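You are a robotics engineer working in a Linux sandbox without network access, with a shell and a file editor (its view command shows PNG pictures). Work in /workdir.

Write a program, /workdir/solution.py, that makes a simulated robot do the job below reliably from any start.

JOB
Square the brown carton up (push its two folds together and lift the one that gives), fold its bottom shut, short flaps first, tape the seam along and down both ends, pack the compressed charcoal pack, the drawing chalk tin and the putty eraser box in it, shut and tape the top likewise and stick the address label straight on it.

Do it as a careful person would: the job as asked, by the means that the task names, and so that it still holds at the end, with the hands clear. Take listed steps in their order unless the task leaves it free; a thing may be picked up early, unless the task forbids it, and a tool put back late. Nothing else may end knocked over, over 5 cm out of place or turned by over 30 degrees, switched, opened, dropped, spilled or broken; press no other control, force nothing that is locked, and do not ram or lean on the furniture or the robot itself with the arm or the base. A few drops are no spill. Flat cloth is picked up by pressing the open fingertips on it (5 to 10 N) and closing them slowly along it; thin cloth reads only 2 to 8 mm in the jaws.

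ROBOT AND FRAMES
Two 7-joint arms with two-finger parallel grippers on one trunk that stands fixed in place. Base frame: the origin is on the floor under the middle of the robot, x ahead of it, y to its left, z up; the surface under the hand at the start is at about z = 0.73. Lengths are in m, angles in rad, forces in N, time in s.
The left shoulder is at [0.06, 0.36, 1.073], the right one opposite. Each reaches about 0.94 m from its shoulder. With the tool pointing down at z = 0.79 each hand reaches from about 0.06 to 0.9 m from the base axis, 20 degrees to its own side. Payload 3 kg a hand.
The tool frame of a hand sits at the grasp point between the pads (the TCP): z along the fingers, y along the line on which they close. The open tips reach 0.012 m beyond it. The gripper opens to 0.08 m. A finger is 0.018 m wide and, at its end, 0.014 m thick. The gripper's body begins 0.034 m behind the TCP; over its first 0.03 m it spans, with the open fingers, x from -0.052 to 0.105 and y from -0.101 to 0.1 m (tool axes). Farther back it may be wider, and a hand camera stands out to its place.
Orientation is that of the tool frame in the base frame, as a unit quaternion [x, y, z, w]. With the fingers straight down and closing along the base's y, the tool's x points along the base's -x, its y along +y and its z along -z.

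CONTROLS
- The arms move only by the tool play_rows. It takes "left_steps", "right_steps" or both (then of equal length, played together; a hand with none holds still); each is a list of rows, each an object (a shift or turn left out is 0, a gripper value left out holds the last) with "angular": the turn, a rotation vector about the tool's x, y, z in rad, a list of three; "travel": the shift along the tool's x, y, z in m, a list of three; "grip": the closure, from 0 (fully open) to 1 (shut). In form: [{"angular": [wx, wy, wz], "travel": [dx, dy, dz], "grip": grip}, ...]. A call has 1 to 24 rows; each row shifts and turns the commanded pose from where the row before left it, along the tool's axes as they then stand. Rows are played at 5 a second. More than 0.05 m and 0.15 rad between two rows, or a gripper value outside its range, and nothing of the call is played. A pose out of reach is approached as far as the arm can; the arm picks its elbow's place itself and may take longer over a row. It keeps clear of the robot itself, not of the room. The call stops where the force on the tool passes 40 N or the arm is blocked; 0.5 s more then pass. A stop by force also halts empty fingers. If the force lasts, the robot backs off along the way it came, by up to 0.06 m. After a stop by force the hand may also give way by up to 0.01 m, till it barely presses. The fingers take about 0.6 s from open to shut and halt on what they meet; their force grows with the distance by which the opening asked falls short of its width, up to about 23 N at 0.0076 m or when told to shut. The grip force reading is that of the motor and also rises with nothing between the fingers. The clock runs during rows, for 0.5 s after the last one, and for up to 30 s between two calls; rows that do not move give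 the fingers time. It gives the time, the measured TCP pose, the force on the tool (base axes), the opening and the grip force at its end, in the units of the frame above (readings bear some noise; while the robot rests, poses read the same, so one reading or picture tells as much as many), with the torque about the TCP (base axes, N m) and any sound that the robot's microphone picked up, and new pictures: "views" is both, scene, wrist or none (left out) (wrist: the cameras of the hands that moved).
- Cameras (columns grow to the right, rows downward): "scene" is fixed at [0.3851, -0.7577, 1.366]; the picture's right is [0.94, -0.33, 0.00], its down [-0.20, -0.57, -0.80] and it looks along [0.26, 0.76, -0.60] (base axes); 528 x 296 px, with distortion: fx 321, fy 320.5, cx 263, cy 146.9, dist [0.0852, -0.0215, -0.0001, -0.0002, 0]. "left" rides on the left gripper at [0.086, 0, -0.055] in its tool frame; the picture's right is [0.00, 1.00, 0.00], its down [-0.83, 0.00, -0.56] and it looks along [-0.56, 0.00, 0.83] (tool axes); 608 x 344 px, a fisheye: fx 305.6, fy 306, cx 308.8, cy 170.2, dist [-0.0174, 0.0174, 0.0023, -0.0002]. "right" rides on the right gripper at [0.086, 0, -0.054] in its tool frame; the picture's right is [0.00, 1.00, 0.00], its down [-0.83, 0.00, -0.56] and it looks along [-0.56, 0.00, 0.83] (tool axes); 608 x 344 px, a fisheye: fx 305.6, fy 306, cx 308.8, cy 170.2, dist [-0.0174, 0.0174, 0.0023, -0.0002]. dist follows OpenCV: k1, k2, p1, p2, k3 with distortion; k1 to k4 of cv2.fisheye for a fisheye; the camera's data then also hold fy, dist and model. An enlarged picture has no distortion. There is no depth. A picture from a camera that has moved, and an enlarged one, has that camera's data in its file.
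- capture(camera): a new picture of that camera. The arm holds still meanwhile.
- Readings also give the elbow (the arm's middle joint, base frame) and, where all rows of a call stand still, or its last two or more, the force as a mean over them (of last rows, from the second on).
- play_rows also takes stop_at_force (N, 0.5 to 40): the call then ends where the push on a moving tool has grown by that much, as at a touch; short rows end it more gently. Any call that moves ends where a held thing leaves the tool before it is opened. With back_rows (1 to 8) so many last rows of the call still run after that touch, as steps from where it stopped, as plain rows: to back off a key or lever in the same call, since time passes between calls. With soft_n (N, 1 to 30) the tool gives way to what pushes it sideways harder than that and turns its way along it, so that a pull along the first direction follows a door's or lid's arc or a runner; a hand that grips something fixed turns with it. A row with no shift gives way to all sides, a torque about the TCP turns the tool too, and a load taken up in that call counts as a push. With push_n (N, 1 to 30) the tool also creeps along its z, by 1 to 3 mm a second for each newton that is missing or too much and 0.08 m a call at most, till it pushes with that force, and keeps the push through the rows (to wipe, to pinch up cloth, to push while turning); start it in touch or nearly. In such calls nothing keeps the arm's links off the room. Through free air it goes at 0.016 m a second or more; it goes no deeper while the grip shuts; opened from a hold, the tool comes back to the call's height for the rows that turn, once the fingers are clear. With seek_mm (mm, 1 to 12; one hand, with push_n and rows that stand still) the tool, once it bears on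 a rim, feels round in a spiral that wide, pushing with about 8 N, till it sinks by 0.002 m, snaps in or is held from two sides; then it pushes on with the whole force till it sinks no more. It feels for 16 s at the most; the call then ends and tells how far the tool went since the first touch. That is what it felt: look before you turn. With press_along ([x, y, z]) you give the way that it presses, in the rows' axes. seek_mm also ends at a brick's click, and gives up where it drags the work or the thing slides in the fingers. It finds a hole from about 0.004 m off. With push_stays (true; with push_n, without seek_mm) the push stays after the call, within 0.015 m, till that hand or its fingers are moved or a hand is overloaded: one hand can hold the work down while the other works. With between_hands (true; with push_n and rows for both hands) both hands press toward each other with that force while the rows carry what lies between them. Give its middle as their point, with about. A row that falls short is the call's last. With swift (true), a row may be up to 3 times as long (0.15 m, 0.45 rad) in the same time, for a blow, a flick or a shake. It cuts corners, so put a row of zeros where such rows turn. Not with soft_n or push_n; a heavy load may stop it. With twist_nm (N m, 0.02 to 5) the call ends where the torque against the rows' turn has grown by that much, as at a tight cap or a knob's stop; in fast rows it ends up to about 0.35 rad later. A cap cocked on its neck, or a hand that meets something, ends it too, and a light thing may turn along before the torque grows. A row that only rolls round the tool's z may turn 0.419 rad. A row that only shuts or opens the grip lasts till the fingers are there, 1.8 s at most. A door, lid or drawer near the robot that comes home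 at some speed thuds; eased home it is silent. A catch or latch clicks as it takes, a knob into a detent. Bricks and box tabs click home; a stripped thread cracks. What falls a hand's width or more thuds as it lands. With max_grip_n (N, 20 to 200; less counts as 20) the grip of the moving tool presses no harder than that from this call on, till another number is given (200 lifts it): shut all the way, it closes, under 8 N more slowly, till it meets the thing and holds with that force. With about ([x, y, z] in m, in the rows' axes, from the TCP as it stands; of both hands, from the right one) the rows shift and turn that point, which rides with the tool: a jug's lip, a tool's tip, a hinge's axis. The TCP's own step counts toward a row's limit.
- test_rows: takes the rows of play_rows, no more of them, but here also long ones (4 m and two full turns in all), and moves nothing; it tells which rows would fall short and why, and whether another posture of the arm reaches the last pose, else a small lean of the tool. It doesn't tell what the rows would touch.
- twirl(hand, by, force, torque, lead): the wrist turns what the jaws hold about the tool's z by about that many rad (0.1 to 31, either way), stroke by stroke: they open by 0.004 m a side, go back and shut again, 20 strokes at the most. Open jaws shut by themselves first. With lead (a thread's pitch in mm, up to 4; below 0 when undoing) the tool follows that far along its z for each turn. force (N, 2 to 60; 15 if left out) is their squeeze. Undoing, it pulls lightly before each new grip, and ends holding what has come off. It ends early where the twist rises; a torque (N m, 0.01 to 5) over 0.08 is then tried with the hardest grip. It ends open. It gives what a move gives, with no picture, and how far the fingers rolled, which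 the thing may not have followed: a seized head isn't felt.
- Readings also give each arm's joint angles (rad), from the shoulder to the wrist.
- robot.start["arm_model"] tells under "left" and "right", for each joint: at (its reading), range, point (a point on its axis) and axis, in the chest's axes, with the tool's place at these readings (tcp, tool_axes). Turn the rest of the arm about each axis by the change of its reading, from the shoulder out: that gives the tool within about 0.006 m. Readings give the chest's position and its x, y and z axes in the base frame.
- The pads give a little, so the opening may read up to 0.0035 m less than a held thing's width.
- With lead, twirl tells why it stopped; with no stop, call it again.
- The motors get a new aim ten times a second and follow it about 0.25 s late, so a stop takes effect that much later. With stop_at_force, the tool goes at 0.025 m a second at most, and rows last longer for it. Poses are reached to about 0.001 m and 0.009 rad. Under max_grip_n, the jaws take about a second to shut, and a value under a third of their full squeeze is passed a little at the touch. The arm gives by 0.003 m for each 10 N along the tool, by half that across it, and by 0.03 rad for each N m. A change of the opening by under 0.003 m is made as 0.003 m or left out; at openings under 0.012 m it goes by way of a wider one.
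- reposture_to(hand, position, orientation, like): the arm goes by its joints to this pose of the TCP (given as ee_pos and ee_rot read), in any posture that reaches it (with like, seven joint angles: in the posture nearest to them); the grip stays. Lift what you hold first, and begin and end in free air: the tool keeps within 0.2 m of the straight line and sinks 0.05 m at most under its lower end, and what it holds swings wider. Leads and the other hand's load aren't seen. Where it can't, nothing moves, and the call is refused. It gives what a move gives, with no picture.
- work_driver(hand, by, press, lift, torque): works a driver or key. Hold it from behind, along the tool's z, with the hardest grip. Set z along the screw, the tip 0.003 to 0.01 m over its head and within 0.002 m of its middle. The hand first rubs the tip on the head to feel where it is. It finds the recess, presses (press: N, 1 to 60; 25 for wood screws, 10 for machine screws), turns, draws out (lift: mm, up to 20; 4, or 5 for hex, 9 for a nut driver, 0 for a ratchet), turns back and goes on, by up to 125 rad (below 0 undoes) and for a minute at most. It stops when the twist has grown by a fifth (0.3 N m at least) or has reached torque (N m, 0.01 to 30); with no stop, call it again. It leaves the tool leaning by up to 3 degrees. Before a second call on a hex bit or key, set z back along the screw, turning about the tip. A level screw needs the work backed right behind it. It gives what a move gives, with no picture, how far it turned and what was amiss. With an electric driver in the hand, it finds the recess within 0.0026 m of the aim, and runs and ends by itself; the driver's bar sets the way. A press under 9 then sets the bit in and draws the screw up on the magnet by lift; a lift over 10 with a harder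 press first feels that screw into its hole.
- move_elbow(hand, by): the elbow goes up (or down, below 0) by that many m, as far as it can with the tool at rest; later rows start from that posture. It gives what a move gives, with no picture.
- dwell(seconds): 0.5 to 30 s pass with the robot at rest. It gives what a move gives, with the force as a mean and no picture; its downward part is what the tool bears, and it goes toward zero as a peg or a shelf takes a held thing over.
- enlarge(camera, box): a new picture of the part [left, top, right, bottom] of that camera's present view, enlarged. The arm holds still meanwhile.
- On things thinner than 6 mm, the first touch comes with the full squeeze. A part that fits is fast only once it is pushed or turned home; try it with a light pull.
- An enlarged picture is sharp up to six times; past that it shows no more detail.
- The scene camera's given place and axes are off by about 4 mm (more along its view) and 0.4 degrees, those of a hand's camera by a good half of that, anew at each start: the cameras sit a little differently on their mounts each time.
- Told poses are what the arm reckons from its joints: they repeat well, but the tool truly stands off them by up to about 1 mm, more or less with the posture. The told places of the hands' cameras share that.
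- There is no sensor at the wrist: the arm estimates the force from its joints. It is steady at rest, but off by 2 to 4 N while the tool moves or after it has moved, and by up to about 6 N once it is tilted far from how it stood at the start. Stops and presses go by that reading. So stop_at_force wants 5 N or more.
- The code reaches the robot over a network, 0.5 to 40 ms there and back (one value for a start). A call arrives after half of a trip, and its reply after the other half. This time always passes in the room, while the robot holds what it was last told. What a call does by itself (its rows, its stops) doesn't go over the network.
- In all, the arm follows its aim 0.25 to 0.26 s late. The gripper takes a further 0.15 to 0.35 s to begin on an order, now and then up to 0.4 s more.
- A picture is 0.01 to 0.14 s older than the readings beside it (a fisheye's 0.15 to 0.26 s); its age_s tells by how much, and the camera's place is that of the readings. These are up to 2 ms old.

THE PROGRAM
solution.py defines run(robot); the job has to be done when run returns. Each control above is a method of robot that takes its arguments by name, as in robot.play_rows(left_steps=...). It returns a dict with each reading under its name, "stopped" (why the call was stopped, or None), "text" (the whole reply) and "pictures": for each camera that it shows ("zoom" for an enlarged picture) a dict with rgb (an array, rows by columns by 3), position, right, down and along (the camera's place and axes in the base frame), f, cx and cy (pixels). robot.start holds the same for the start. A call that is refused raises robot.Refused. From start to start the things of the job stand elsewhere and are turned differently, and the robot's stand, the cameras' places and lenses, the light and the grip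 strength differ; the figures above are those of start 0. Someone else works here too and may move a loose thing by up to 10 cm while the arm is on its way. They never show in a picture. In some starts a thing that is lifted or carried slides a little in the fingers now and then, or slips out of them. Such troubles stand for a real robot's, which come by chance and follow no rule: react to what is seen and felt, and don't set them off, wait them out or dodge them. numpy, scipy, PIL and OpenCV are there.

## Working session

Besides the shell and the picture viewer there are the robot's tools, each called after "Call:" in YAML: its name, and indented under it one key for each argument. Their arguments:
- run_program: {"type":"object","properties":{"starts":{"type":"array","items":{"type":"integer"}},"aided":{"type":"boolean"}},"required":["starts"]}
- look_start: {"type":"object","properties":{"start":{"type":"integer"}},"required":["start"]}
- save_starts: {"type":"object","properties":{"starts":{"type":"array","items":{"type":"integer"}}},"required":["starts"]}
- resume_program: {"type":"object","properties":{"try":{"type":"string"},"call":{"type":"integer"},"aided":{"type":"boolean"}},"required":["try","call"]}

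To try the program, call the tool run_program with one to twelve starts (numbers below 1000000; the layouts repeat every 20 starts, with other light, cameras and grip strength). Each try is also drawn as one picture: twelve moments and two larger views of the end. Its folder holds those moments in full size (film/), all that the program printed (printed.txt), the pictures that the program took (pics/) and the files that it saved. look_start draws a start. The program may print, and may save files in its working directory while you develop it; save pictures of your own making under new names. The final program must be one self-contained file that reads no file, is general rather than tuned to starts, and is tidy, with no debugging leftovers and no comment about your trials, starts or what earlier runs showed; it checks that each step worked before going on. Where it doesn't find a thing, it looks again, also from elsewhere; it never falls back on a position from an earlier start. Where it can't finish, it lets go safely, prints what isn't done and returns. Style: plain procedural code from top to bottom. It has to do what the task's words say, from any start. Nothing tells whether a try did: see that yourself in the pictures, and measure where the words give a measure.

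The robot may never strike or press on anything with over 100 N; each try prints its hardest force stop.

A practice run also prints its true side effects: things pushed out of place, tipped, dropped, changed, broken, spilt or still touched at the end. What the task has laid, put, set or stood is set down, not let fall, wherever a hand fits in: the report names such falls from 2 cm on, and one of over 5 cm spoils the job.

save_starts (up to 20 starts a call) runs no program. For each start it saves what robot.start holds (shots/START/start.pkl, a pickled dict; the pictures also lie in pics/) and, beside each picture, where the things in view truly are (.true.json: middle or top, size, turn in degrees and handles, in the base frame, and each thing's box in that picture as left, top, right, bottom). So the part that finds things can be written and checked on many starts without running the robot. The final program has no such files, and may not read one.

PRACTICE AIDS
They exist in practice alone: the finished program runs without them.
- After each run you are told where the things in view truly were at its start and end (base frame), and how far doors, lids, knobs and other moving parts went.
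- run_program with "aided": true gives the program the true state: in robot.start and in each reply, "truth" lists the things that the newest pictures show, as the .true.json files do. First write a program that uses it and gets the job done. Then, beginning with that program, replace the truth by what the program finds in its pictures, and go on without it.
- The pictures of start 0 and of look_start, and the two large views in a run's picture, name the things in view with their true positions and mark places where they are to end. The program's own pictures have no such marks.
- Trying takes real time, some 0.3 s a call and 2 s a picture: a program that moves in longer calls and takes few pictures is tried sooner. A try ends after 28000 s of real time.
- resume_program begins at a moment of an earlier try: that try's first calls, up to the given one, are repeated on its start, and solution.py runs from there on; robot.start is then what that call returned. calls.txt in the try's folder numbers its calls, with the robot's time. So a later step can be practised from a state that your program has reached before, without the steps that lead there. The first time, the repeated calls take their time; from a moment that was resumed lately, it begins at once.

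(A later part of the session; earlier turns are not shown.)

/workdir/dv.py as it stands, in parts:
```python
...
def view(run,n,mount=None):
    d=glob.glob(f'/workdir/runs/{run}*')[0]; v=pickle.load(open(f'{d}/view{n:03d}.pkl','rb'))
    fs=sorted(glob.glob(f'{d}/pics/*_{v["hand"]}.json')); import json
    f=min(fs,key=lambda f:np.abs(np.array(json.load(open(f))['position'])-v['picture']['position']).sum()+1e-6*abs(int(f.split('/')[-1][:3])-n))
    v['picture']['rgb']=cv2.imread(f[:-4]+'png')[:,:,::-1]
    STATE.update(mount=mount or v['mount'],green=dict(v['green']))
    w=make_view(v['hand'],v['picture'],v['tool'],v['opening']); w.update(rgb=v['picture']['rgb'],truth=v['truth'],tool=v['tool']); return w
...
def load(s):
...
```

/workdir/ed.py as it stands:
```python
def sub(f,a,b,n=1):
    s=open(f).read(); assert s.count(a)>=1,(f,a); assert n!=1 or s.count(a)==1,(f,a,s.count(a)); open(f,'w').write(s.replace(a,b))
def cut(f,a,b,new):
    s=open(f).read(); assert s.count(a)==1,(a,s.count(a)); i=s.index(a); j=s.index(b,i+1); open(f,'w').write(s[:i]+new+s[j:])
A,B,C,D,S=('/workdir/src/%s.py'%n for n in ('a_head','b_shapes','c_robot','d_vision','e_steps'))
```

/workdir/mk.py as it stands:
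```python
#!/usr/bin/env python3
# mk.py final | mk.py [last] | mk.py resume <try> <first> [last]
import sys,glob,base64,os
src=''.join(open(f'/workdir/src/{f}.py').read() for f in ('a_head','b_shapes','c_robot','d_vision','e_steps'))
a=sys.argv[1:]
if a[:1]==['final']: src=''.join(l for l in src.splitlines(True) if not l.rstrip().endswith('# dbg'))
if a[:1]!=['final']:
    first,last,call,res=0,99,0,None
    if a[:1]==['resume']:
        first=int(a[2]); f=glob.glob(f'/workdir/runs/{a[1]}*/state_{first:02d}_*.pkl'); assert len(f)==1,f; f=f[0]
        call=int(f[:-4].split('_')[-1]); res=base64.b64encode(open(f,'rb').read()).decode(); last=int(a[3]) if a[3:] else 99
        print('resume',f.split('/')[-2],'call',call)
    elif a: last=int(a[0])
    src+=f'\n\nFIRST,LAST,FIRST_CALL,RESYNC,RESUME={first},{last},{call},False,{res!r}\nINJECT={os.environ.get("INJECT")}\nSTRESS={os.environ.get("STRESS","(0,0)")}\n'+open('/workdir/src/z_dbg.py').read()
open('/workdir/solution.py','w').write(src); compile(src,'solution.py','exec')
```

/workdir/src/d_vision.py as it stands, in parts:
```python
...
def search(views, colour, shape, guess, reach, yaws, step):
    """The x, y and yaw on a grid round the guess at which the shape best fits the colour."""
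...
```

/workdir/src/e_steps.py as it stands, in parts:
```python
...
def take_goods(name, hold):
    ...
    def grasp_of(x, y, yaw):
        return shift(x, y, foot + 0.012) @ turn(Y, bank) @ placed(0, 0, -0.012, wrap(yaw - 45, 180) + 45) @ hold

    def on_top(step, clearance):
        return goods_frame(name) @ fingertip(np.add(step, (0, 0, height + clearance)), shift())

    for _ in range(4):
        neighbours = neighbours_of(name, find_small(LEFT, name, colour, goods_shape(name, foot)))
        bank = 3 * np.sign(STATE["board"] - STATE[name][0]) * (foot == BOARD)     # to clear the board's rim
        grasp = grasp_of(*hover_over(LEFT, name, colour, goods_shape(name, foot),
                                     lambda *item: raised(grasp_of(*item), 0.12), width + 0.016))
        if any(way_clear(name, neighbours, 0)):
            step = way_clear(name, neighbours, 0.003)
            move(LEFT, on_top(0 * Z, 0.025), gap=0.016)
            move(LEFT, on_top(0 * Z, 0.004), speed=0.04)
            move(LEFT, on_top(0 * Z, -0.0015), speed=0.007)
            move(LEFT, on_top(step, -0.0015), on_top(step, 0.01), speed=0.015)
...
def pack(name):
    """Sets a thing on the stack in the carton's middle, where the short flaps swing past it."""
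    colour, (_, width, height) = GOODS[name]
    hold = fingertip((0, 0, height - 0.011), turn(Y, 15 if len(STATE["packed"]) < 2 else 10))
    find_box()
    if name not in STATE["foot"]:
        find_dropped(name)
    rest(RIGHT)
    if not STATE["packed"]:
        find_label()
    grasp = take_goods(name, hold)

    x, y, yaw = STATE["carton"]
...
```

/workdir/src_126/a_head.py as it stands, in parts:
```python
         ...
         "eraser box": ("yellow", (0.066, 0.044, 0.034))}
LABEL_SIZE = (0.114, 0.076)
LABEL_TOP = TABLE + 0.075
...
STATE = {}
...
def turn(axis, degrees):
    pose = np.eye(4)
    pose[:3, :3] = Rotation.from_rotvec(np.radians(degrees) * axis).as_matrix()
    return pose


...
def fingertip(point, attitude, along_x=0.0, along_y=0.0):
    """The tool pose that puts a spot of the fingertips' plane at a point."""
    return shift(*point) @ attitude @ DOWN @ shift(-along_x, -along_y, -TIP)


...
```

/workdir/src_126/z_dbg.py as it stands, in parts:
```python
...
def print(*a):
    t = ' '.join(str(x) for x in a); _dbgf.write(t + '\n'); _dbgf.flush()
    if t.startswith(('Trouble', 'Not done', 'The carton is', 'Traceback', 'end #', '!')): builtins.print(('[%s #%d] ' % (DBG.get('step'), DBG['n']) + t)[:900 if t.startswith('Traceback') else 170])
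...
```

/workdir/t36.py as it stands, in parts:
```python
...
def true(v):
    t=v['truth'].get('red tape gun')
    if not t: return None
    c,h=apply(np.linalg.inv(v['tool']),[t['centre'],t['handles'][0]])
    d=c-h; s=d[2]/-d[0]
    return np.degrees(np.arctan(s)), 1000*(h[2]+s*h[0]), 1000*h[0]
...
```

```bash
cd /workdir; ./lg 128_start269 236 262; echo; ./lg 128_start273 232 244; sed -n '/== 10/,/== 11/p' runs/128_start269/dbg.txt | cut -c1-120 | head -40;  sed -n '/== 10/,/== 11/p' runs/128_start273/dbg.txt | cut -c1-120 | head -16
```

```text
237 t428 travel:489| R[0.4796,-0.5804,1.1] F[1.2,-2.6,-0.4] o0.0722 | bbf=90 btf=-49 fbf=90 ftf=-49 rbf=90 c[0.56,-0.252,0.777] y-180 t90 | 
238 t432 travel:489| L[0.6429,0.196,1.0279] F[-2.4,0.3,-1.4] o0.0722 | bbf=90 btf=-49 ftf=-49 lw=89 c[0.56,-0.252,0.777] y-180 t90 | 
240 t432 straighten:469| L[0.6427,0.1962,1.0605] F[0.2,-1.2,0.9] o0.0722 | btf=-49 ftf=-49 c[0.56,-0.252,0.777] y-180 t90 | 
241 t434 repo straighten:472| L[0.4829,0.1847,1.0602] F[-0.8,-0.1,-1.3] o0.0722 | btf=-49 ftf=-49 c[0.56,-0.252,0.777] y-180 t90 | 
242 t436 travel:489| L[0.4836,0.1854,1.0286] F[-1.4,0.3,-1.1] o0.0722 | bbf=90 btf=-49 ftf=-49 c[0.56,-0.252,0.777] y-180 t90 | 
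244 t441 travel:489| L[0.5957,0.2248,0.8919] F[-1.0,-0.9,1.5] o0.0659 | bbf=90 btf=-49 ftf=-49 lw=89 c[0.56,-0.252,0.777] y-180 t90 | 
246 t442 take_goods:1480| L[0.5962,0.2227,0.7987] F[-1.8,1.2,0.1] o0.0659 | bbf=90 btf=-49 ftf=-49 lbf=90 lw=89 c[0.56,-0.252,0.777] y-180 t90 | 
247 t444 take_goods:1481| L[0.5956,0.2233,0.7738] F[-3.6,-2.9,5.3] o0.0655 | bbf=90 btf=-49 ftf=-49 lbf=90 lw=89 c[0.56,-0.252,0.777] y-180 t90 | 
249 t445 set_jaws:417| L[0.5963,0.2232,0.774] F[-3.3,0.2,1.9] o0.0499 | bbf=90 btf=-49 ftf=-49 lbf=90 lw=89 c[0.56,-0.252,0.777] y-180 t90 | stopped in row 1 (left hand): the force on the tool passed its limit at 40 N (the readings are from after the
250 t446 let_go:1612| L[0.5966,0.2235,0.7739] F[-1.0,1.7,1.3] o0.0507 | bbf=90 btf=-49 ftf=-49 lbf=90 lw=89 c[0.56,-0.252,0.777] y-180 t90 | stopped in row 1 (left hand): the force on the tool changed by as much as was asked
251 t447 set_jaws:417| L[0.5966,0.2235,0.7739] F[-0.6,1.0,0.8] o0.0796 | bbf=90 btf=-49 ftf=-49 lbf=90 lw=89 c[0.56,-0.252,0.777] y-180 t90 | 
252 t448 let_go:1617| L[0.5931,0.2307,0.8125] F[0.3,-0.2,-1.2] o0.0796 R[0.4796,-0.5806,1.1407] F[1.3,-1.5,-0.4] o0.0722 | bbf=90 btf=-49 ftf=-49 lbf=90 lw=89 rbf=90 c[0.56,-0.252,0.777] y-180 t90 | 
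253 t450 straighten:469| L[0.5942,0.2323,1.0601] F[-0.2,2.0,-0.6] o0.0796 | btf=-49 ftf=-49 c[0.56,-0.252,0.777] y-180 t90 | 
254 t452 repo straighten:472| L[0.48,0.1602,1.0997] F[1.2,-0.3,1.9] o0.0796 | btf=-49 ftf=-49 c[0.56,-0.252,0.777] y-180 t90 | 
255 t454 travel:489| L[0.48,0.1598,1.1] F[-1.3,1.0,1.0] o0.0796 R[0.4799,-0.5796,1.1003] F[1.5,-1.6,-1.0] o0.0722 | btf=-49 ftf=-49 c[0.56,-0.252,0.777] y-180 t90 | 
256 t455 repo straighten:472| L[0.4087,-0.0206,1.098] F[-2.5,0.3,3.0] o0.0796 | bbf=90 btf=-49 fbf=90 ftf=-49 rbf=90 c[0.56,-0.252,0.777] y-180 t90 | 
257 t458 travel:489| L[0.4089,-0.0201,1.098] F[-0.8,-1.7,0.7] o0.0796 R[0.4076,-0.3233,1.0978] F[1.1,-1.3,0.9] o0.0722 | bbf=90 btf=-49 fbf=90 ftf=-49 rbf=90 c[0.56,-0.252,0.777] y-180 t90 | 
260 t460 repo straighten:472| L[0.5161,0.2244,1.0599] F[-1.2,-0.9,1.3] o0.0796 | btf=-49 fbf=90 ftf=-49 rbf=90 c[0.56,-0.252,0.777] y-180 t90 | 
261 t462 travel:489| L[0.5159,0.2229,1.0463] F[-0.9,1.4,1.8] o0.0796 | btf=-49 fbf=90 ftf=-49 rbf=90 c[0.56,-0.252,0.777] y-180 t90 | 

232 t426 straighten:469| L[0.5881,0.1549,1.0599] F[-0.7,-0.1,0.0] o0.0719 | bbf=90 btf=-48 ftf=-49 lw=88 c[0.564,-0.267,0.777] y-180 t90 | 
233 t428 repo straighten:472| L[0.4278,0.1451,1.0594] F[0.3,-0.9,0.5] o0.0719 | btf=-48 ftf=-49 c[0.564,-0.267,0.777] y-180 t90 | 
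234 t430 travel:489| L[0.4283,0.1451,1.029] F[-0.8,1.3,0.4] o0.0719 | bbf=90 btf=-48 ftf=-49 c[0.564,-0.267,0.777] y-180 t90 | 
236 t435 travel:489| L[0.5412,0.1874,0.8931] F[-1.1,-0.1,-0.5] o0.0660 | bbf=90 btf=-48 ftf=-49 c[0.564,-0.267,0.777] y-180 t90 | 
238 t436 take_goods:1480| L[0.5431,0.1847,0.7975] F[-1.6,1.2,0.1] o0.0660 | bbf=90 btf=-48 lbf=90 rbf=90 c[0.564,-0.267,0.777] y-180 t90 | 
239 t437 take_goods:1481| L[0.543,0.1857,0.7739] F[-1.7,-0.9,4.3] o0.0660 | bbf=90 btf=-48 ftf=-49 lbf=90 rbf=90 c[0.564,-0.267,0.777] y-180 t90 | 
241 t439 set_jaws:417| L[0.544,0.1859,0.7738] F[-1.2,0.9,0.0] o0.0497 | bbf=90 btf=-48 ftf=-49 lbf=90 rbf=90 c[0.564,-0.267,0.777] y-180 t90 | stopped in row 1 (left hand): the force on the tool passed its limit at 40 N (the readings are from after t
242 t440 let_go:1612| L[0.5441,0.1862,0.7736] F[-1.7,1.2,0.8] o0.0497 | bbf=90 btf=-48 ftf=-49 lbf=90 rbf=90 c[0.564,-0.267,0.777] y-180 t90 | stopped in row 1 (left hand): the force on the tool changed by as much as was asked
243 t441 set_jaws:417| L[0.5436,0.1851,0.7738] F[-1.3,0.5,-0.4] o0.0796 | bbf=90 btf=-48 ftf=-49 lbf=90 rbf=90 c[0.564,-0.267,0.777] y-180 t90 | 
244 t442 let_go:1617| L[0.541,0.192,0.8129] F[-1.0,-0.1,-1.7] o0.0796 R[0.4791,-0.5802,1.1402] F[0.9,-0.5,0.0] o0.0722 | bbf=90 btf=-48 lbf=90 lw=88 rbf=90 c[0.564,-0.267,0.777] y-180 t90 | 
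== 10 pack the charcoal pack  #232 t422
  fit 235 brown upri q0.94 (0.560 -0.172 0.1) [ 91 -49 -49   1   1] err 1.4 -1.0 0.1 bbf=90 btf=-49 fbf=90 ftf=-49 rbf=9
  fit 239 white  q0.77 (0.730 0.215 26.7) err 0.9 -0.7 -0.3 
  fit 239 white  q0.76 (0.730 0.215 -153.2) err 0.8 -0.7 -0.2 
  fit 243 print  q0.00 (0.555 0.185 90.0) err -41.0 -38.0 -6.0 
  fit 243 print  q1.00 (0.597 0.221 95.5) err 0.8 -1.6 -0.5 
  fit 243 teal  q0.00 (0.555 0.185 90.0) err 50.0 -44.0 -6.0 
  fit 243 teal  q0.95 (0.506 0.228 95.7) err 1.4 -1.2 -0.3 
  fit 243 yellow  q0.00 (0.555 0.185 90.0) err 28.0 70.0 84.0 
  fit 243 yellow  q1.00 (0.527 0.114 5.7) err 0.2 -0.6 -0.3 
  fit 245 print  q1.00 (0.596 0.221 95.6) err 0.4 -2.2 -0.4 
LIKE charcoal pack 0.79 -0.5 1
   #249 set_jaws:417 stopped in row 1 (left hand): the force on the tool passed its limit at 40 N (the readings are from
Trouble: stopped in row 1 (left hand): the force on the tool passed its limit at 40 N (the readings are from after the s
  fit 258 brown upri q0.95 (0.560 -0.171 0.0) [ 91 -49 -49   1   1] err 1.6 -0.9 0.0 bbf=90 btf=-49 fbf=90 ftf=-49 rbf=9
  fit 262 print  q0.89 (0.598 0.223 95.5) err 0.7 -0.5 -0.5 
  fit 262 print  q0.43 (0.605 0.218 96.3) err 8.3 -4.7 0.3 
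  fit 262 print  q0.52 (0.608 0.219 98.7) err 10.7 -4.4 2.7 
  fit 262 print  q0.48 (0.604 0.219 95.7) err 6.7 -3.9 -0.3 
  fit 262 print  q0.49 (0.604 0.219 95.9) err 6.7 -3.9 -0.1 
  fit 268 white  q0.88 (0.730 0.215 26.8) err 0.5 -0.5 -0.2 
  fit 272 print  q0.95 (0.597 0.222 95.5) err 0.3 -1.2 -0.5 
  fit 272 teal  q1.00 (0.506 0.228 95.5) err 1.2 -0.9 -0.5 
  fit 272 yellow  q1.00 (0.527 0.115 5.4) err 0.1 -0.3 -0.6 
  fit 274 print  q1.00 (0.598 0.221 95.5) err 0.6 -2.1 -0.5 
LIKE charcoal pack 0.75 -1.0 1
LIKE charcoal pack 0.84 -0.5 1
  fit 288 print  q1.00 (0.561 -0.168 90.2) err 0.5 -1.8 0.2 
== 11 pack the chalk tin  #288 t502
== 10 pack the charcoal pack  #224 t415
  fit 227 brown upri q0.96 (0.560 -0.184 -0.1) [ 92 -48 -49   1   1] err -0.3 0.7 -0.1 bbf=90 btf=-48 fbf=90 ftf=-49 rbf
  fit 231 white  q1.00 (0.683 0.141 -7.4) err -1.2 0.4 -0.4 
  fit 235 print  q0.00 (0.500 0.145 90.0) err -43.0 -38.0 -7.0 
  fit 235 print  q0.98 (0.543 0.183 -82.9) err 0.0 0.4 0.1 
  fit 235 teal  q0.00 (0.500 0.145 90.0) err 48.0 -42.0 -7.0 
  fit 235 teal  q1.00 (0.453 0.188 96.6) err 0.5 1.3 -0.4 
  fit 235 yellow  q0.00 (0.500 0.145 90.0) err 24.0 71.0 83.0 
  fit 235 yellow  q1.00 (0.475 0.075 6.8) err -0.5 1.1 -0.2 
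  fit 237 print  q0.98 (0.543 0.182 -83.5) err 0.4 -1.0 -0.5 
LIKE charcoal pack 0.64 -2.5 1
   #241 set_jaws:417 stopped in row 1 (left hand): the force on the tool passed its limit at 40 N (the readings are from
Trouble: stopped in row 1 (left hand): the force on the tool passed its limit at 40 N (the readings are from after the s
  fit 250 brown upri q0.95 (0.560 -0.184 0.0) [ 92 -48 -49   1   1] err -0.3 0.8 0.0 bbf=90 btf=-48 fbf=90 ftf=-49 rbf=9
  fit 254 print  q0.99 (0.544 0.184 -83.7) err -0.6 0.9 -0.7 
  fit 254 print  q0.47 (0.551 0.180 -83.4) err 6.4 -3.5 -0.4 
```

```bash
cd /workdir; python3 - <<'EOF'
import glob,re,json
t=json.load(open(glob.glob('shots/9/pics/*scene*.true.json')[0]))
t=t['things'] if isinstance(t,dict) else t
for x in t:
    if x['name'] in('order board','compressed charcoal pack'): print({k:v for k,v in x.items() if k!='box'})
for d in sorted(glob.glob('runs/12[578]*')):
    L=open(d+'/log.txt').read().split('\n')
    out=[]
    for i,l in enumerate(L):
        if 'take_goods' in l and ' capt ' in l:
            g=lambda l: re.search(r'L\[([^\]]*)\] F\[([^\]]*)\]',l)
            a,b,c=g(L[i-2]),g(L[i-1]),g(L[i+1])
            if a and b and c: out.append('z%.4f %5.1f %5.1f %s'%(float(b.group(1).split(',')[2]),float(b.group(2).split(',')[2])-float(a.group(2).split(',')[2]),float(c.group(2).split(',')[2])-float(a.group(2).split(',')[2]),'S' if 'stopped' in L[i-1]+L[i+1] else ' '))
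    print(d[5:],int(d[-3:])%20,'|'.join(out))
EOF
./lg 128_start269 243 249 | cut -c1-50; grep -n "^24[5-9] " runs/128_start269/calls.txt | cut -c1-300; ls runs/128_start269/pics | grep 24
```

```text
{'name': 'compressed charcoal pack', 'centre': [0.596, 0.223, 0.76], 'size': [0.13, 0.05, 0.024], 'yaw': -84.0, 'tilt': 0, 'foot_top_z': [0.748, 0.772]}
125_start134 14 
125_start139 19 
125_start142 2 
125_start143 3 
125_start146 6 
125_start203 3 
127_start231 11 
127_start242 2 
127_start243 3 
127_start246 6 
127_start247 7 
127_start256 16 
128_start260 0 
128_start261 1 
128_start264 4 
128_start265 5 
128_start268 8 
128_start269 9 
128_start270 10 
128_start272 12 
128_start273 13 
128_start275 15 
128_start277 17 
128_start278 18 
244 t441 travel:489| L[0.5957,0.2248,0.8919] F[-1.
246 t442 take_goods:1480| L[0.5962,0.2227,0.7987] 
247 t444 take_goods:1481| L[0.5956,0.2233,0.7738] 
249 t445 set_jaws:417| L[0.5963,0.2232,0.774] F[-3
245:245 441.2 s capture
246:246 442.4 s play_rows
247:247 443.9 s play_rows
248:248 443.9 s capture
249:249 445.0 s play_rows
240_right.json
240_right.png
243_left.json
243_left.png
244_right.json
244_right.png
```

```bash
cd /workdir; cat > t40.py <<'EOF'
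import glob,re,json,sys
for d in sorted(sum([glob.glob(f'runs/{a}*') for a in sys.argv[1:]],[])):
    L=open(d+'/log.txt').read().split('\n')
    out=[]
    for i,l in enumerate(L):
        if ' capt ' in l and 'take_goods' in L[i-1] and 'take_goods' in L[i-2]:
            g=lambda l: re.search(r'L\[([^\]]*)\] F\[([^\]]*)\]',l)
            a,b,c=g(L[i-2]),g(L[i-1]),g(L[i+1])
            if a and b and c: out.append('z%.4f %4.1f %4.1f %s'%(float(b.group(1).split(',')[2]),float(b.group(2).split(',')[2])-float(a.group(2).split(',')[2]),float(c.group(2).split(',')[2])-float(a.group(2).split(',')[2]),'S' if 'stopped' in L[i-1]+L[i+1] else ' '))
    print(d[5:],'%2d'%(int(d[-3:])%20),'|'.join(out[:4]))
EOF
python3 t40.py 111 125 127 128; ls runs/128_start269/pics | wc -l; python3 - <<'EOF'
from dv import *
a=view('128_start269',245); b=view('128_start269',248)
cv2.imwrite('v/a.png',np.hstack([a['rgb'][:,:,::-1],b['rgb'][:,:,::-1]]))
print(b['truth'].get('order board'))
EOF
```

```text
111_start112 12 z0.7738  0.8  4.2 S|z0.7698  0.8  0.4  |z0.7824  0.0 -0.1  
111_start113 13 z0.7744  1.1  0.1 S|z0.7714 -0.1 -0.2  |z0.7826  0.3  0.5  
111_start114 14 z0.7742  0.2  0.4  |z0.7708 -0.4 -0.4  |z0.7830  0.3  0.3  
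111_start115 15 z0.7736  3.7  4.7  |z0.7711  0.4 -0.1  |z0.7832 -1.5 -1.3  
111_start116 16 z0.7740  0.8  3.2  |z0.7712 -0.4 -0.5  |z0.7832 -0.8 -1.1  
111_start117 17 z0.7730  0.5  0.6  |z0.7708 -0.6 -0.6  |z0.7823 -0.1 -0.2  
111_start118 18 z0.7739  1.9  1.5  |z0.7705 -0.9 -1.1  |z0.7831 -0.7 -0.8  
111_start119 19 z0.7742  4.3  5.0  |z0.7706 -2.0 -2.1  |z0.7831 -0.1 -0.2  |z0.7830  0.9  0.8  
111_start120  0 z0.7738  4.1  2.6  |z0.7713  0.2  0.2  |z0.7827 -0.1 -0.1  
111_start121  1 z0.7737  1.1  3.0  |z0.7707 -0.9 -1.3  |z0.7824 -1.3 -1.4  
111_start122  2 z0.7740  4.3  4.8  |z0.7722  1.0  0.8 S|z0.7829  1.2  0.4  
111_start123  3 z0.7736 -0.2  0.6  |z0.7703  0.8  0.6  |z0.7826  0.9  1.2  
125_start134 14 z0.7739  3.1  2.9  |z0.7743  4.8  5.2  |z0.7741  4.7  4.7  |z0.7704 -0.5 -0.6  
125_start139 19 z0.7737  0.4  1.7  |z0.7702 -0.1 -0.2  |z0.7829 -0.1 -0.3  
125_start142  2 z0.7741  5.8  5.2  |z0.7718  0.0 -0.5 S|z0.7820  1.9  1.9  
125_start143  3 z0.7736  1.9  1.7 S|z0.7726 -0.3  0.1  |z0.7707  0.8  0.7  |z0.7820 -0.5 -0.2  
125_start146  6 z0.7735  2.9  4.7  |z0.7713  1.5  1.7  |z0.7735  1.7  4.4 S|z0.7833  1.8  1.7  
125_start203  3 z0.7736  2.8 -0.5  |z0.7702  1.0  1.0  |z0.7831  0.4  0.7  
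127_start231 11 z0.7741  3.8  4.8  |z0.7710  0.7  0.6  |z0.7827  0.7  1.0  |z0.7828  0.6  0.3  
127_start242  2 z0.7739  1.1  3.1  |z0.7725 -0.7 -1.1 S|z0.7831  0.9  3.4  
127_start243  3 z0.7738  3.0  0.0  |z0.7707  1.3  1.5  |z0.7828  1.6  0.8  
127_start246  6 z0.7743  4.4  6.5  |z0.7718  0.1  1.4  |z0.7833 -0.4 -0.1  
127_start247  7 z0.7740  5.3  5.1  |z0.7708  1.3  0.8  |z0.7824  0.8  0.5  
127_start256 16 z0.7739  2.8  3.4  |z0.7702 -1.9 -1.7  |z0.7829 -0.5 -0.1  
128_start260  0 z0.7736  3.5  2.2  |z0.7713  0.5  0.7  |z0.7830 -0.5 -0.8  
128_start261  1 z0.7740  3.6  6.4  |z0.7708  1.6  4.2  |z0.7823 -0.2 -1.2  
128_start264  4 z0.7734  3.0  1.2  |z0.7713  0.1 -0.4  |z0.7825  1.9  1.6  
128_start265  5 z0.7740  4.6  4.4  |z0.7711 -0.3 -0.3  |z0.7706  0.7  0.5  |z0.7822  0.6  0.8  
128_start268  8 z0.7735  4.4  4.4  |z0.7708 -1.4 -1.6  |z0.7826  0.9  1.0  |z0.7823  0.6  0.4  
128_start269  9 z0.7738  5.2  1.8 S|z0.7742  4.4  3.5 S|z0.7706  1.4  1.4  |z0.7830  0.3  0.0  
128_start270 10 z0.7742  3.4  3.3  |z0.7701 -2.3 -2.0  |z0.7834  1.1  0.9  
128_start272 12 z0.7737  2.7  2.0  |z0.7705 -0.8 -1.1  |z0.7827  1.4  1.4  
128_start273 13 z0.7739  4.2 -0.1 S|z0.7740  2.3  2.9  |z0.7705 -0.7 -0.7  |z0.7824  1.1  0.7  
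128_start275 15 z0.7741  4.2  3.7  |z0.7707 -1.6 -1.6  |z0.7825  1.3  1.3  |z0.7830  1.2  1.2  
128_start277 17 z0.7746  4.6  4.1  |z0.7703 -1.0 -1.7  |z0.7826  0.2 -0.6  
128_start278 18 z0.7736  0.8  1.6  |z0.7706  0.1  0.1  |z0.7823  0.5 -0.5  
214
{'name': 'order board', 'centre': [0.554, 0.188, 0.746], 'size': [0.22, 0.18, 0.032], 'yaw': -84.0, 'tilt': 0, 'foot_top_z': [0.73, 0.762]}
```

View /workdir/v/a.png

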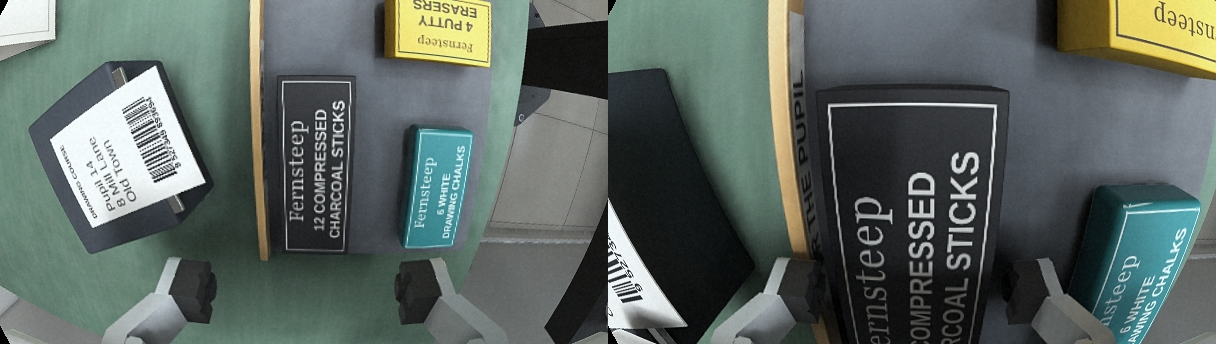

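```bash
cd /workdir; python3 - <<'EOF'
from ed import *
sub(A,'''LABEL_SIZE = ''','''HOLDS = {"charcoal pack": (0.009, 15), "chalk tin": (0.011, 15), "eraser box": (0.011, 10)}    # depth and lean of the fingers
LABEL_SIZE = ''')
sub(S,'''    hold = fingertip((0, 0, height - 0.011), turn(Y, 15 if len(STATE["packed"]) < 2 else 10))
''','''    depth, lean = HOLDS[name]
    hold = fingertip((0, 0, height - depth), turn(Y, lean))
''')
sub(S,'bank = 3 * np.sign','bank = 4 * np.sign')
EOF
for d in runs/128* ; do echo -n "${d:5} "; grep -h "LIKE" $d/dbg.txt | awk '{printf "%s:%s ", substr($2,1,4), $4}'; echo -n " | "; grep -h "GAINS" $d/dbg.txt | awk 'NR%3==0' | tr '\n' ' '; echo; done;  sed -n '/== 10/,/== 11/p' runs/128_start277/dbg.txt | cut -c1-100 | head -20; for d in runs/128_start2{61,64,77}; do grep "^==" $d/dbg.txt | awk '{printf "%s ", $(NF-1)}'; echo; done; grep "^==" runs/128_start260/dbg.txt | awk '{printf "%s ", $(NF-1)}'
```

```text
128_start260 char:0.66 char:0.77 chal:0.7 chal:0.77 eras:0.73 eras:0.91  | GAINS [0.28 0.24 0.22 0.22] GAINS [0.29 0.25 0.24 0.25] 
128_start261 char:0.69 char:0.87 chal:0.64 chal:0.85 eras:0.47 eras:0.85  | GAINS [0.28 0.23 0.21 0.2 ] GAINS [0.29 0.24 0.23 0.23] 
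128_start264 char:0.76 char:0.81 chal:0.74 chal:0.8 eras:0.68 eras:0.9  | GAINS [0.23 0.2  0.2  0.19] GAINS [0.2  0.2  0.2  0.23] 
128_start265 char:0.81 char:0.52 chal:0.77 chal:0.44 chal:0.75 chal:0.46 eras:0.6 eras:0.0 eras:0.56 eras:0.82  | GAINS [0.33 0.28 0.29 0.26] GAINS [0.25 0.24 0.22 0.21] 
128_start268 char:0.58 char:0.79 chal:0.67 chal:0.84 eras:0.11 eras:0.65 eras:0.92  | GAINS [0.31 0.27 0.26 0.26] GAINS [0.25 0.25 0.21 0.22] 
128_start269 char:0.79 char:0.75 char:0.84 chal:0.76 chal:0.88 eras:0.63 eras:0.86  | GAINS [0.26 0.22 0.19 0.19] GAINS [0.25 0.23 0.22 0.22] 
128_start270 char:0.51 char:0.86 chal:0.74 chal:0.82 eras:0.7 eras:0.89  | GAINS [0.27 0.25 0.23 0.21] GAINS [0.26 0.21 0.21 0.21] 
128_start272 char:0.64 char:0.85 chal:0.79 chal:0.82 eras:0.69 eras:0.8  | GAINS [0.26 0.24 0.23 0.22] GAINS [0.27 0.25 0.23 0.24] 
128_start273 char:0.64 char:0.63 char:0.83 chal:0.66 chal:0.88 eras:0.56 eras:0.94  | GAINS [0.26 0.21 0.21 0.2 ] GAINS [0.3  0.23 0.23 0.23] 
128_start275 char:0.6 char:0.76 chal:0.76 chal:0.76 eras:0.08 eras:0.58 eras:0.98  | GAINS [0.3  0.27 0.25 0.22] GAINS [0.27 0.24 0.23 0.22] 
128_start277 char:0.61 char:0.8 chal:0.79 chal:0.88 eras:0.71 eras:0.88  | GAINS [0.25 0.22 0.21 0.22] GAINS [0.24 0.24 0.22 0.24] 
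128_start278 char:0.74 char:0.66 chal:0.68 chal:0.61 eras:0.55 eras:0.97  | GAINS [0.24 0.22 0.22 0.2 ] GAINS [0.27 0.22 0.21 0.22] 
== 10 pack the charcoal pack  #231 t426
  fit 234 brown upri q0.94 (0.559 -0.179 -0.4) [ 92 -49 -49   1   1] err 1.8 0.7 -0.4 bbf=90 btf=-49
  fit 238 white  q1.00 (0.660 0.140 -0.3) err 0.1 0.4 -0.3 
  fit 242 print  q0.00 (0.500 0.150 90.0) err -52.0 -30.0 0.0 
  fit 242 print  q1.00 (0.553 0.180 -88.5) err 0.9 0.1 1.5 
  fit 242 teal  q0.00 (0.500 0.150 90.0) err 38.0 -45.0 0.0 
  fit 242 teal  q0.98 (0.463 0.195 90.0) err 1.0 0.2 -0.0 
  fit 242 yellow  q0.00 (0.500 0.150 90.0) err 28.0 70.0 -90.0 
  fit 242 yellow  q1.00 (0.473 0.081 0.2) err 1.1 0.6 0.2 
  fit 244 print  q1.00 (0.554 0.179 -90.1) err 1.9 -0.9 -0.1 
  fit 252 print  q0.93 (0.552 0.202 -90.1) err -1.1 0.4 -0.1 
  fit 252 teal  q1.00 (0.463 0.196 89.7) err 0.9 0.8 -0.3 
  fit 252 yellow  q1.00 (0.473 0.081 -0.2) err 0.9 1.0 -0.2 
  fit 254 print  q1.00 (0.555 0.201 -90.2) err 1.6 -0.8 -0.2 
  fit 262 print  q0.80 (0.552 0.210 -89.7) err -0.4 0.5 0.3 
  fit 262 print  q0.79 (0.552 0.209 -269.7) err -0.4 0.5 0.3 
  fit 262 teal  q0.95 (0.463 0.196 90.1) err 0.9 0.9 0.1 
  fit 262 yellow  q1.00 (0.473 0.081 -0.3) err 1.2 1.0 -0.3 
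  fit 264 print  q1.00 (0.554 0.208 -90.0) err 2.1 -0.9 -0.0 
LIKE charcoal pack 0.61 -1.5 1
#0 #10 #25 #60 #78 #103 #129 #186 #188 #203 #228 #255 #280 #305 #343 #368 #429 #443 #459 #477 #479 
#0 #10 #23 #60 #79 #105 #129 #189 #191 #207 #232 #269 #294 #319 #357 #384 #443 #457 #472 #490 #492 
#0 #10 #23 #60 #79 #105 #129 #185 #187 #203 #231 #278 #303 #328 #365 #390 #448 #462 #477 #495 #497 
#0 #10 #23 #58 #76 #101 #123 #179 #181 #194 #218 #245 #270 #295 #332 #357 #411 #425 #440 #458 #460 
```

```bash
cd /workdir; python3 mk.py 13
```

```text
(no output)
```

Call:
run_program:
  starts: [269,273,265,262]
  aided: true

```text
start 269: the program ran to its end; ended at 604 s after 348 calls; force stops 0; side effects: none; picture: runs/129_start269/film.png
truly, at the start (base frame, m): brown carton middle [0.593, -0.055, 0.732], turned -90.0 degrees; compressed charcoal pack middle [0.596, 0.223, 0.76], turned -84.0 degrees; brown carton inside top [0.553, -0.055, 0.813], turned -90.0 degrees; drawing chalk tin middle [0.505, 0.229, 0.759], turned -84.0 degrees; putty eraser box middle [0.527, 0.115, 0.765], turned 6.0 degrees; address label middle [0.729, 0.216, 0.805], turned -63.0 degrees; order board middle [0.554, 0.188, 0.746], turned -84.0 degrees; brown carton back wall middle [0.593, -0.215, 0.741], turned to 178.0 degrees (shut 90.0, open 0.0); brown carton back top flap middle [0.679, -0.215, 0.741], turned to 0.0 degrees (shut 90.0, open 0.0); brown carton back bottom flap middle [0.507, -0.215, 0.741], turned to 0.0 degrees (shut 90.0, open 0.0); brown carton left wall middle [0.593, -0.025, 0.738], turned to 2.0 degrees (shut 90.0, open 0.0); brown carton front top flap middle [0.679, -0.055, 0.732], turned to 0.0 degrees (shut 90.0, open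 0.0); brown carton left top flap middle [0.675, -0.025, 0.738], turned to 0.0 degrees (shut 90.0, open 0.0); brown carton front bottom flap middle [0.507, -0.055, 0.732], turned to 0.0 degrees (shut 90.0, open 0.0); brown carton left bottom flap middle [0.511, -0.025, 0.738], turned to 0.0 degrees (shut 90.0, open 0.0); label feeder middle [0.752, 0.228, 0.767], turned -63.0 degrees
truly, at the end (base frame, m): brown carton middle [0.537, -0.225, 0.777], turned 141.0 degrees; compressed charcoal pack middle [0.59, -0.158, 0.745], turned -129.0 degrees; drawing chalk tin middle [0.591, -0.159, 0.768], turned -129.0 degrees; putty eraser box middle [0.59, -0.161, 0.796], turned 51.0 degrees; address label middle [0.729, 0.216, 0.805], turned -63.0 degrees; brown carton front top flap middle [0.518, -0.249, 0.85], turned to -49.2 degrees (shut 90.0, open 0.0); brown carton right top flap middle [0.532, -0.115, 0.818], turned to 91.0 degrees (shut 90.0, open 0.0); brown carton back top flap middle [0.656, -0.072, 0.85], turned to -48.2 degrees (shut 90.0, open 0.0); brown carton right wall middle [0.5, -0.09, 0.777], turned to 88.8 degrees (shut 90.0, open 0.0); brown carton left top flap middle [0.642, -0.205, 0.821], turned to 87.6 degrees (shut 90.0, open 0.0); brown carton back wall middle [0.637, -0.095, 0.777], turned to 91.2 degrees (shut 90.0, open 0.0); brown carton front bottom flap middle [0.562, -0.193, 0.732], turned to 90.0 degrees (shut 90.0, open 0.0); brown carton left wall middle [0.674, -0.23, 0.777], turned to 88.8 degrees (shut 90.0, open 0.0); brown carton back bottom flap middle [0.612, -0.127, 0.732], turned to 90.0 degrees (shut 90.0, open 0.0); order board middle [0.554, 0.188, 0.746], turned -84.0 degrees; brown carton left bottom flap middle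 [0.642, -0.205, 0.735], turned to 89.7 degrees (shut 90.0, open 0.0)
truly, parts that move: brown carton back wall turns from 90 (shut) to 0 (open) degrees: 178 at the start, 45 to 178 on the way, 91.2 at the end; brown carton back top flap turns from 90 (shut) to 0 (open) degrees: 0 at the start, -84.6 to 1.3 on the way, -48.2 at the end; brown carton back bottom flap turns from 90 (shut) to 0 (open) degrees: 0 at the start, -2.6 to 90.3 on the way, 90 at the end; brown carton left wall turns from 90 (shut) to 0 (open) degrees: 2 at the start, 2 to 135 on the way, 88.8 at the end; brown carton front top flap turns from 90 (shut) to 0 (open) degrees: 0 at the start, -85.9 to 1.9 on the way, -49.2 at the end; brown carton left top flap turns from 90 (shut) to 0 (open) degrees: 0 at the start, 0 to 148.6 on the way, 87.6 at the end; brown carton front bottom flap turns from 90 (shut) to 0 (open) degrees: 0 at the start, -0.1 to 90.3 on the way, 90 at the end; brown carton left bottom flap turns from 90 (shut) to 0 (open) degrees: 0 at the start, 0 to 148.8 on the way, 89.7 at the end
[14 #348] end #348 t604 cpu 15

start 273: the program ran to its end; ended at 660 s after 367 calls; force stops 0; side effects: none; picture: runs/129_start273/film.png
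truly, at the start (base frame, m): brown carton middle [0.54, -0.111, 0.732], turned -78.0 degrees; compressed charcoal pack middle [0.543, 0.183, 0.76], turned -83.0 degrees; brown carton inside top [0.502, -0.12, 0.813], turned -78.0 degrees; drawing chalk tin middle [0.452, 0.187, 0.759], turned -83.0 degrees; putty eraser box middle [0.476, 0.074, 0.765], turned 7.0 degrees; address label middle [0.684, 0.141, 0.805], turned -97.0 degrees; order board middle [0.502, 0.148, 0.746], turned -83.0 degrees; brown carton back wall middle [0.575, -0.267, 0.741], turned to 178.0 degrees (shut 90.0, open 0.0); brown carton back top flap middle [0.659, -0.249, 0.741], turned to 0.0 degrees (shut 90.0, open 0.0); brown carton right wall middle [0.581, -0.297, 0.735], turned to 2.0 degrees (shut 90.0, open 0.0); label feeder middle [0.709, 0.138, 0.767], turned -97.0 degrees; brown carton right top flap middle [0.662, -0.279, 0.735], turned to -0.0 degrees (shut 90.0, open 0.0); brown carton back bottom flap middle [0.49, -0.286, 0.741], turned to 0.0 degrees (shut 90.0, open 0.0); brown carton right bottom flap middle [0.501, -0.314, 0.735], turned to -0.0 degrees (shut 90.0, open 0.0); brown carton front top flap middle [0.625, -0.092, 0.732], turned to 0.0 degrees (shut 90.0, open 0.0); brown carton left wall middle [0.534, -0.082, 0.738], turned to 2.0 degrees (shut 90.0, open 0.0)
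truly, at the end (base frame, m): brown carton middle [0.538, -0.225, 0.777], turned 139.0 degrees; drawing chalk tin middle [0.591, -0.158, 0.768], turned -131.0 degrees; putty eraser box middle [0.593, -0.159, 0.796], turned 49.0 degrees; address label middle [0.684, 0.141, 0.805], turned -97.0 degrees; brown carton front top flap middle [0.517, -0.249, 0.85], turned to -48.8 degrees (shut 90.0, open 0.0); brown carton right top flap middle [0.536, -0.114, 0.819], turned to 90.9 degrees (shut 90.0, open 0.0); brown carton right wall middle [0.505, -0.088, 0.777], turned to 87.6 degrees (shut 90.0, open 0.0); brown carton back top flap middle [0.66, -0.075, 0.85], turned to -48.0 degrees (shut 90.0, open 0.0); brown carton left top flap middle [0.642, -0.21, 0.822], turned to 86.6 degrees (shut 90.0, open 0.0); brown carton back wall middle [0.64, -0.098, 0.777], turned to 92.4 degrees (shut 90.0, open 0.0); brown carton right bottom flap middle [0.536, -0.114, 0.735], turned to 89.7 degrees (shut 90.0, open 0.0); order board middle [0.502, 0.148, 0.746], turned -83.0 degrees; brown carton left wall middle [0.673, -0.235, 0.777], turned to 87.6 degrees (shut 90.0, open 0.0); brown carton back bottom flap middle [0.613, -0.129, 0.732], turned to 90.0 degrees (shut 90.0, open 0.0); brown carton left bottom flap middle [0.642, -0.21, 0.735], turned to 89.7 degrees (shut 90.0, open 0.0)
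truly, parts that move: brown carton back wall turns from 90 (shut) to 0 (open) degrees: 178 at the start, 45 to 178 on the way, 92.4 at the end; brown carton back top flap turns from 90 (shut) to 0 (open) degrees: 0 at the start, -84 to 1.3 on the way, -48 at the end; brown carton right wall turns from 90 (shut) to 0 (open) degrees: 2 at the start, 2 to 135 on the way, 87.6 at the end; brown carton right top flap turns from 90 (shut) to 0 (open) degrees: -0 at the start, -0 to 150.8 on the way, 90.9 at the end; brown carton back bottom flap turns from 90 (shut) to 0 (open) degrees: 0 at the start, -2.4 to 90.3 on the way, 90 at the end; brown carton right bottom flap turns from 90 (shut) to 0 (open) degrees: -0 at the start, -0 to 149.3 on the way, 89.7 at the end; brown carton front top flap turns from 90 (shut) to 0 (open) degrees: 0 at the start, -85.6 to 2.5 on the way, -48.8 at the end; brown carton left wall turns from 90 (shut) to 0 (open) degrees: 2 at the start, 2 to 135 on the way, 87.6 at the end
[6 #146] Trouble: the tape gun has slid in the jaws
[14 #367] end #367 t660 cpu 15

start 265: the program ran to its end; ended at 635 s after 370 calls; force stops 0; side effects: none; picture: runs/129_start265/film.png
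truly, at the start (base frame, m): brown carton middle [0.684, -0.128, 0.732], turned -107.0 degrees; compressed charcoal pack middle [0.567, 0.132, 0.76], turned 92.0 degrees; brown carton inside top [0.646, -0.116, 0.813], turned -107.0 degrees; drawing chalk tin middle [0.658, 0.12, 0.759], turned 92.0 degrees; putty eraser box middle [0.644, 0.235, 0.765], turned -178.0 degrees; address label middle [0.784, 0.107, 0.805], turned -120.0 degrees; brown carton back bottom flap middle [0.554, -0.255, 0.741], turned to 0.0 degrees (shut 90.0, open 0.0); brown carton right bottom flap middle [0.549, -0.285, 0.735], turned to -0.0 degrees (shut 90.0, open 0.0); brown carton back wall middle [0.636, -0.28, 0.741], turned to 178.0 degrees (shut 90.0, open 0.0); brown carton front bottom flap middle [0.602, -0.102, 0.732], turned to 0.0 degrees (shut 90.0, open 0.0); brown carton back top flap middle [0.719, -0.306, 0.741], turned to 0.0 degrees (shut 90.0, open 0.0); brown carton left bottom flap middle [0.614, -0.074, 0.738], turned to 0.0 degrees (shut 90.0, open 0.0); brown carton left wall middle [0.693, -0.099, 0.738], turned to 2.0 degrees (shut 90.0, open 0.0); order board middle [0.611, 0.164, 0.746], turned 92.0 degrees; brown carton front top flap middle [0.767, -0.154, 0.732], turned to 0.0 degrees (shut 90.0, open 0.0); brown carton left top flap middle [0.772, -0.124, 0.738], turned to 0.0 degrees (shut 90.0, open 0.0)
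truly, at the end (base frame, m): brown carton middle [0.564, -0.25, 0.777], turned 180.0 degrees; compressed charcoal pack middle [0.553, 0.134, 0.767], turned 91.0 degrees; brown carton inside top [0.564, -0.169, 0.738], turned 180.0 degrees; drawing chalk tin middle [0.655, 0.12, 0.759], turned 91.0 degrees; putty eraser box middle [0.642, 0.234, 0.765], turned -179.0 degrees; address label middle [0.784, 0.107, 0.805], turned -120.0 degrees; brown carton back top flap middle [0.558, -0.056, 0.85], turned to -48.6 degrees (shut 90.0, open 0.0); order board middle [0.608, 0.164, 0.746], turned 91.0 degrees; brown carton front top flap middle [0.564, -0.281, 0.85], turned to -48.6 degrees (shut 90.0, open 0.0); brown carton right top flap middle [0.449, -0.169, 0.86], turned to -0.0 degrees (shut 90.0, open 0.0); red tape gun middle [0.659, -0.688, 0.759], turned 0.0 degrees; brown carton back wall middle [0.558, -0.087, 0.777], turned to 92.3 degrees (shut 90.0, open 0.0)
truly, parts that move: brown carton back bottom flap turns from 90 (shut) to 0 (open) degrees: 0 at the start, -2.4 to 90.3 on the way, 90.1 at the end; brown carton right bottom flap turns from 90 (shut) to 0 (open) degrees: -0 at the start, -0 to 152.5 on the way, 89.9 at the end; brown carton back wall turns from 90 (shut) to 0 (open) degrees: 178 at the start, 45 to 178 on the way, 92.3 at the end; brown carton front bottom flap turns from 90 (shut) to 0 (open) degrees: 0 at the start, 0 to 90.3 on the way, 90.2 at the end; brown carton back top flap turns from 90 (shut) to 0 (open) degrees: 0 at the start, -84.5 to 1.2 on the way, -48.6 at the end; brown carton left bottom flap turns from 90 (shut) to 0 (open) degrees: 0 at the start, 0 to 151.2 on the way, 89.9 at the end; brown carton left wall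 turns from 90 (shut) to 0 (open) degrees: 2 at the start, 2 to 135 on the way, 87.7 at the end; brown carton front top flap turns from 90 (shut) to 0 (open) degrees: 0 at the start, -84.5 to 2.4 on the way, -48.6 at the end
[10 #246] Trouble: the charcoal pack slipped out of the jaws
[10 #279] Trouble: the charcoal pack has slid in the jaws
[10 #306] Trouble: the charcoal pack has slid in the jaws
[10 #327] Trouble: the charcoal pack is not to be seen
[10 #347] Trouble: the charcoal pack is not to be seen
[10 #367] Trouble: the charcoal pack is not to be seen
[10 #370] Not done: pack the charcoal pack; pack the chalk tin; pack the eraser box; fold the top's short flaps; fold the top's long flaps; tape the top; take the label; 
[10 #370] end #370 t635 cpu 18

start 262: the program ran to its end; ended at 652 s after 386 calls; force stops 0; side effects: none; picture: runs/129_start262/film.png
truly, at the start (base frame, m): brown carton middle [0.698, -0.082, 0.732], turned -92.0 degrees; compressed charcoal pack middle [0.607, 0.13, 0.76], turned 88.0 degrees; brown carton inside top [0.658, -0.081, 0.813], turned -92.0 degrees; drawing chalk tin middle [0.696, 0.112, 0.759], turned 88.0 degrees; putty eraser box middle [0.69, 0.227, 0.765], turned 178.0 degrees; address label middle [0.818, 0.122, 0.805], turned -85.0 degrees; brown carton back bottom flap middle [0.607, -0.24, 0.741], turned to 0.0 degrees (shut 90.0, open 0.0); brown carton right bottom flap middle [0.61, -0.27, 0.735], turned to -0.0 degrees (shut 90.0, open 0.0); brown carton back wall middle [0.693, -0.242, 0.741], turned to 178.0 degrees (shut 90.0, open 0.0); brown carton right wall middle [0.693, -0.273, 0.735], turned to 2.0 degrees (shut 90.0, open 0.0); brown carton front bottom flap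 middle [0.611, -0.08, 0.732], turned to 0.0 degrees (shut 90.0, open 0.0); brown carton left bottom flap middle [0.616, -0.05, 0.738], turned to 0.0 degrees (shut 90.0, open 0.0); order board middle [0.653, 0.158, 0.746], turned 88.0 degrees; brown carton back top flap middle [0.78, -0.245, 0.741], turned to 0.0 degrees (shut 90.0, open 0.0); brown carton left wall middle [0.699, -0.052, 0.738], turned to 2.0 degrees (shut 90.0, open 0.0); brown carton front top flap middle [0.784, -0.085, 0.732], turned to 0.0 degrees (shut 90.0, open 0.0)
truly, at the end (base frame, m): brown carton middle [0.561, -0.226, 0.777], turned 140.0 degrees; compressed charcoal pack middle [0.613, -0.155, 0.745], turned 50.0 degrees; drawing chalk tin middle [0.611, -0.155, 0.768], turned 50.0 degrees; putty eraser box middle [0.614, -0.155, 0.796], turned -130.0 degrees; address label middle [0.818, 0.122, 0.805], turned -85.0 degrees; brown carton front top flap middle [0.541, -0.249, 0.85], turned to -48.9 degrees (shut 90.0, open 0.0); brown carton right top flap middle [0.557, -0.114, 0.818], turned to 91.3 degrees (shut 90.0, open 0.0); brown carton right wall middle [0.525, -0.089, 0.777], turned to 87.6 degrees (shut 90.0, open 0.0); brown carton back top flap middle [0.681, -0.073, 0.85], turned to -49.0 degrees (shut 90.0, open 0.0); brown carton left top flap middle [0.664, -0.208, 0.821], turned to 87.7 degrees (shut 90.0, open 0.0); brown carton back wall middle [0.661, -0.097, 0.777], turned to 92.4 degrees (shut 90.0, open 0.0); brown carton right bottom flap middle [0.557, -0.114, 0.735], turned to 89.7 degrees (shut 90.0, open 0.0); brown carton left wall middle [0.697, -0.233, 0.777], turned to 87.6 degrees (shut 90.0, open 0.0); brown carton back bottom flap middle [0.635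, -0.128, 0.732], turned to 90.0 degrees (shut 90.0, open 0.0); brown carton left bottom flap middle [0.664, -0.208, 0.735], turned to 89.7 degrees (shut 90.0, open 0.0); order board middle [0.653, 0.158, 0.746], turned 88.0 degrees
truly, parts that move: brown carton back bottom flap turns from 90 (shut) to 0 (open) degrees: 0 at the start, -2.3 to 90.3 on the way, 90 at the end; brown carton right bottom flap turns from 90 (shut) to 0 (open) degrees: -0 at the start, -0 to 150.4 on the way, 89.7 at the end; brown carton back wall turns from 90 (shut) to 0 (open) degrees: 178 at the start, 45 to 178 on the way, 92.4 at the end; brown carton right wall turns from 90 (shut) to 0 (open) degrees: 2 at the start, 2 to 135 on the way, 87.6 at the end; brown carton front bottom flap turns from 90 (shut) to 0 (open) degrees: 0 at the start, 0 to 90.3 on the way, 90 at the end; brown carton left bottom flap turns from 90 (shut) to 0 (open) degrees: 0 at the start, 0 to 148 on the way, 89.7 at the end; brown carton back top flap turns from 90 (shut) to 0 (open) degrees: 0 at the start, -85.8 to 1.4 on the way, -49 at the end; brown carton left wall turns from 90 (shut) to 0 (open) degrees: 2 at the start, 2 to 135 on the way, 87.6 at the end
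[12 #313] Trouble: the eraser box does not come into the jaws
[14 #386] end #386 t652 cpu 16
```

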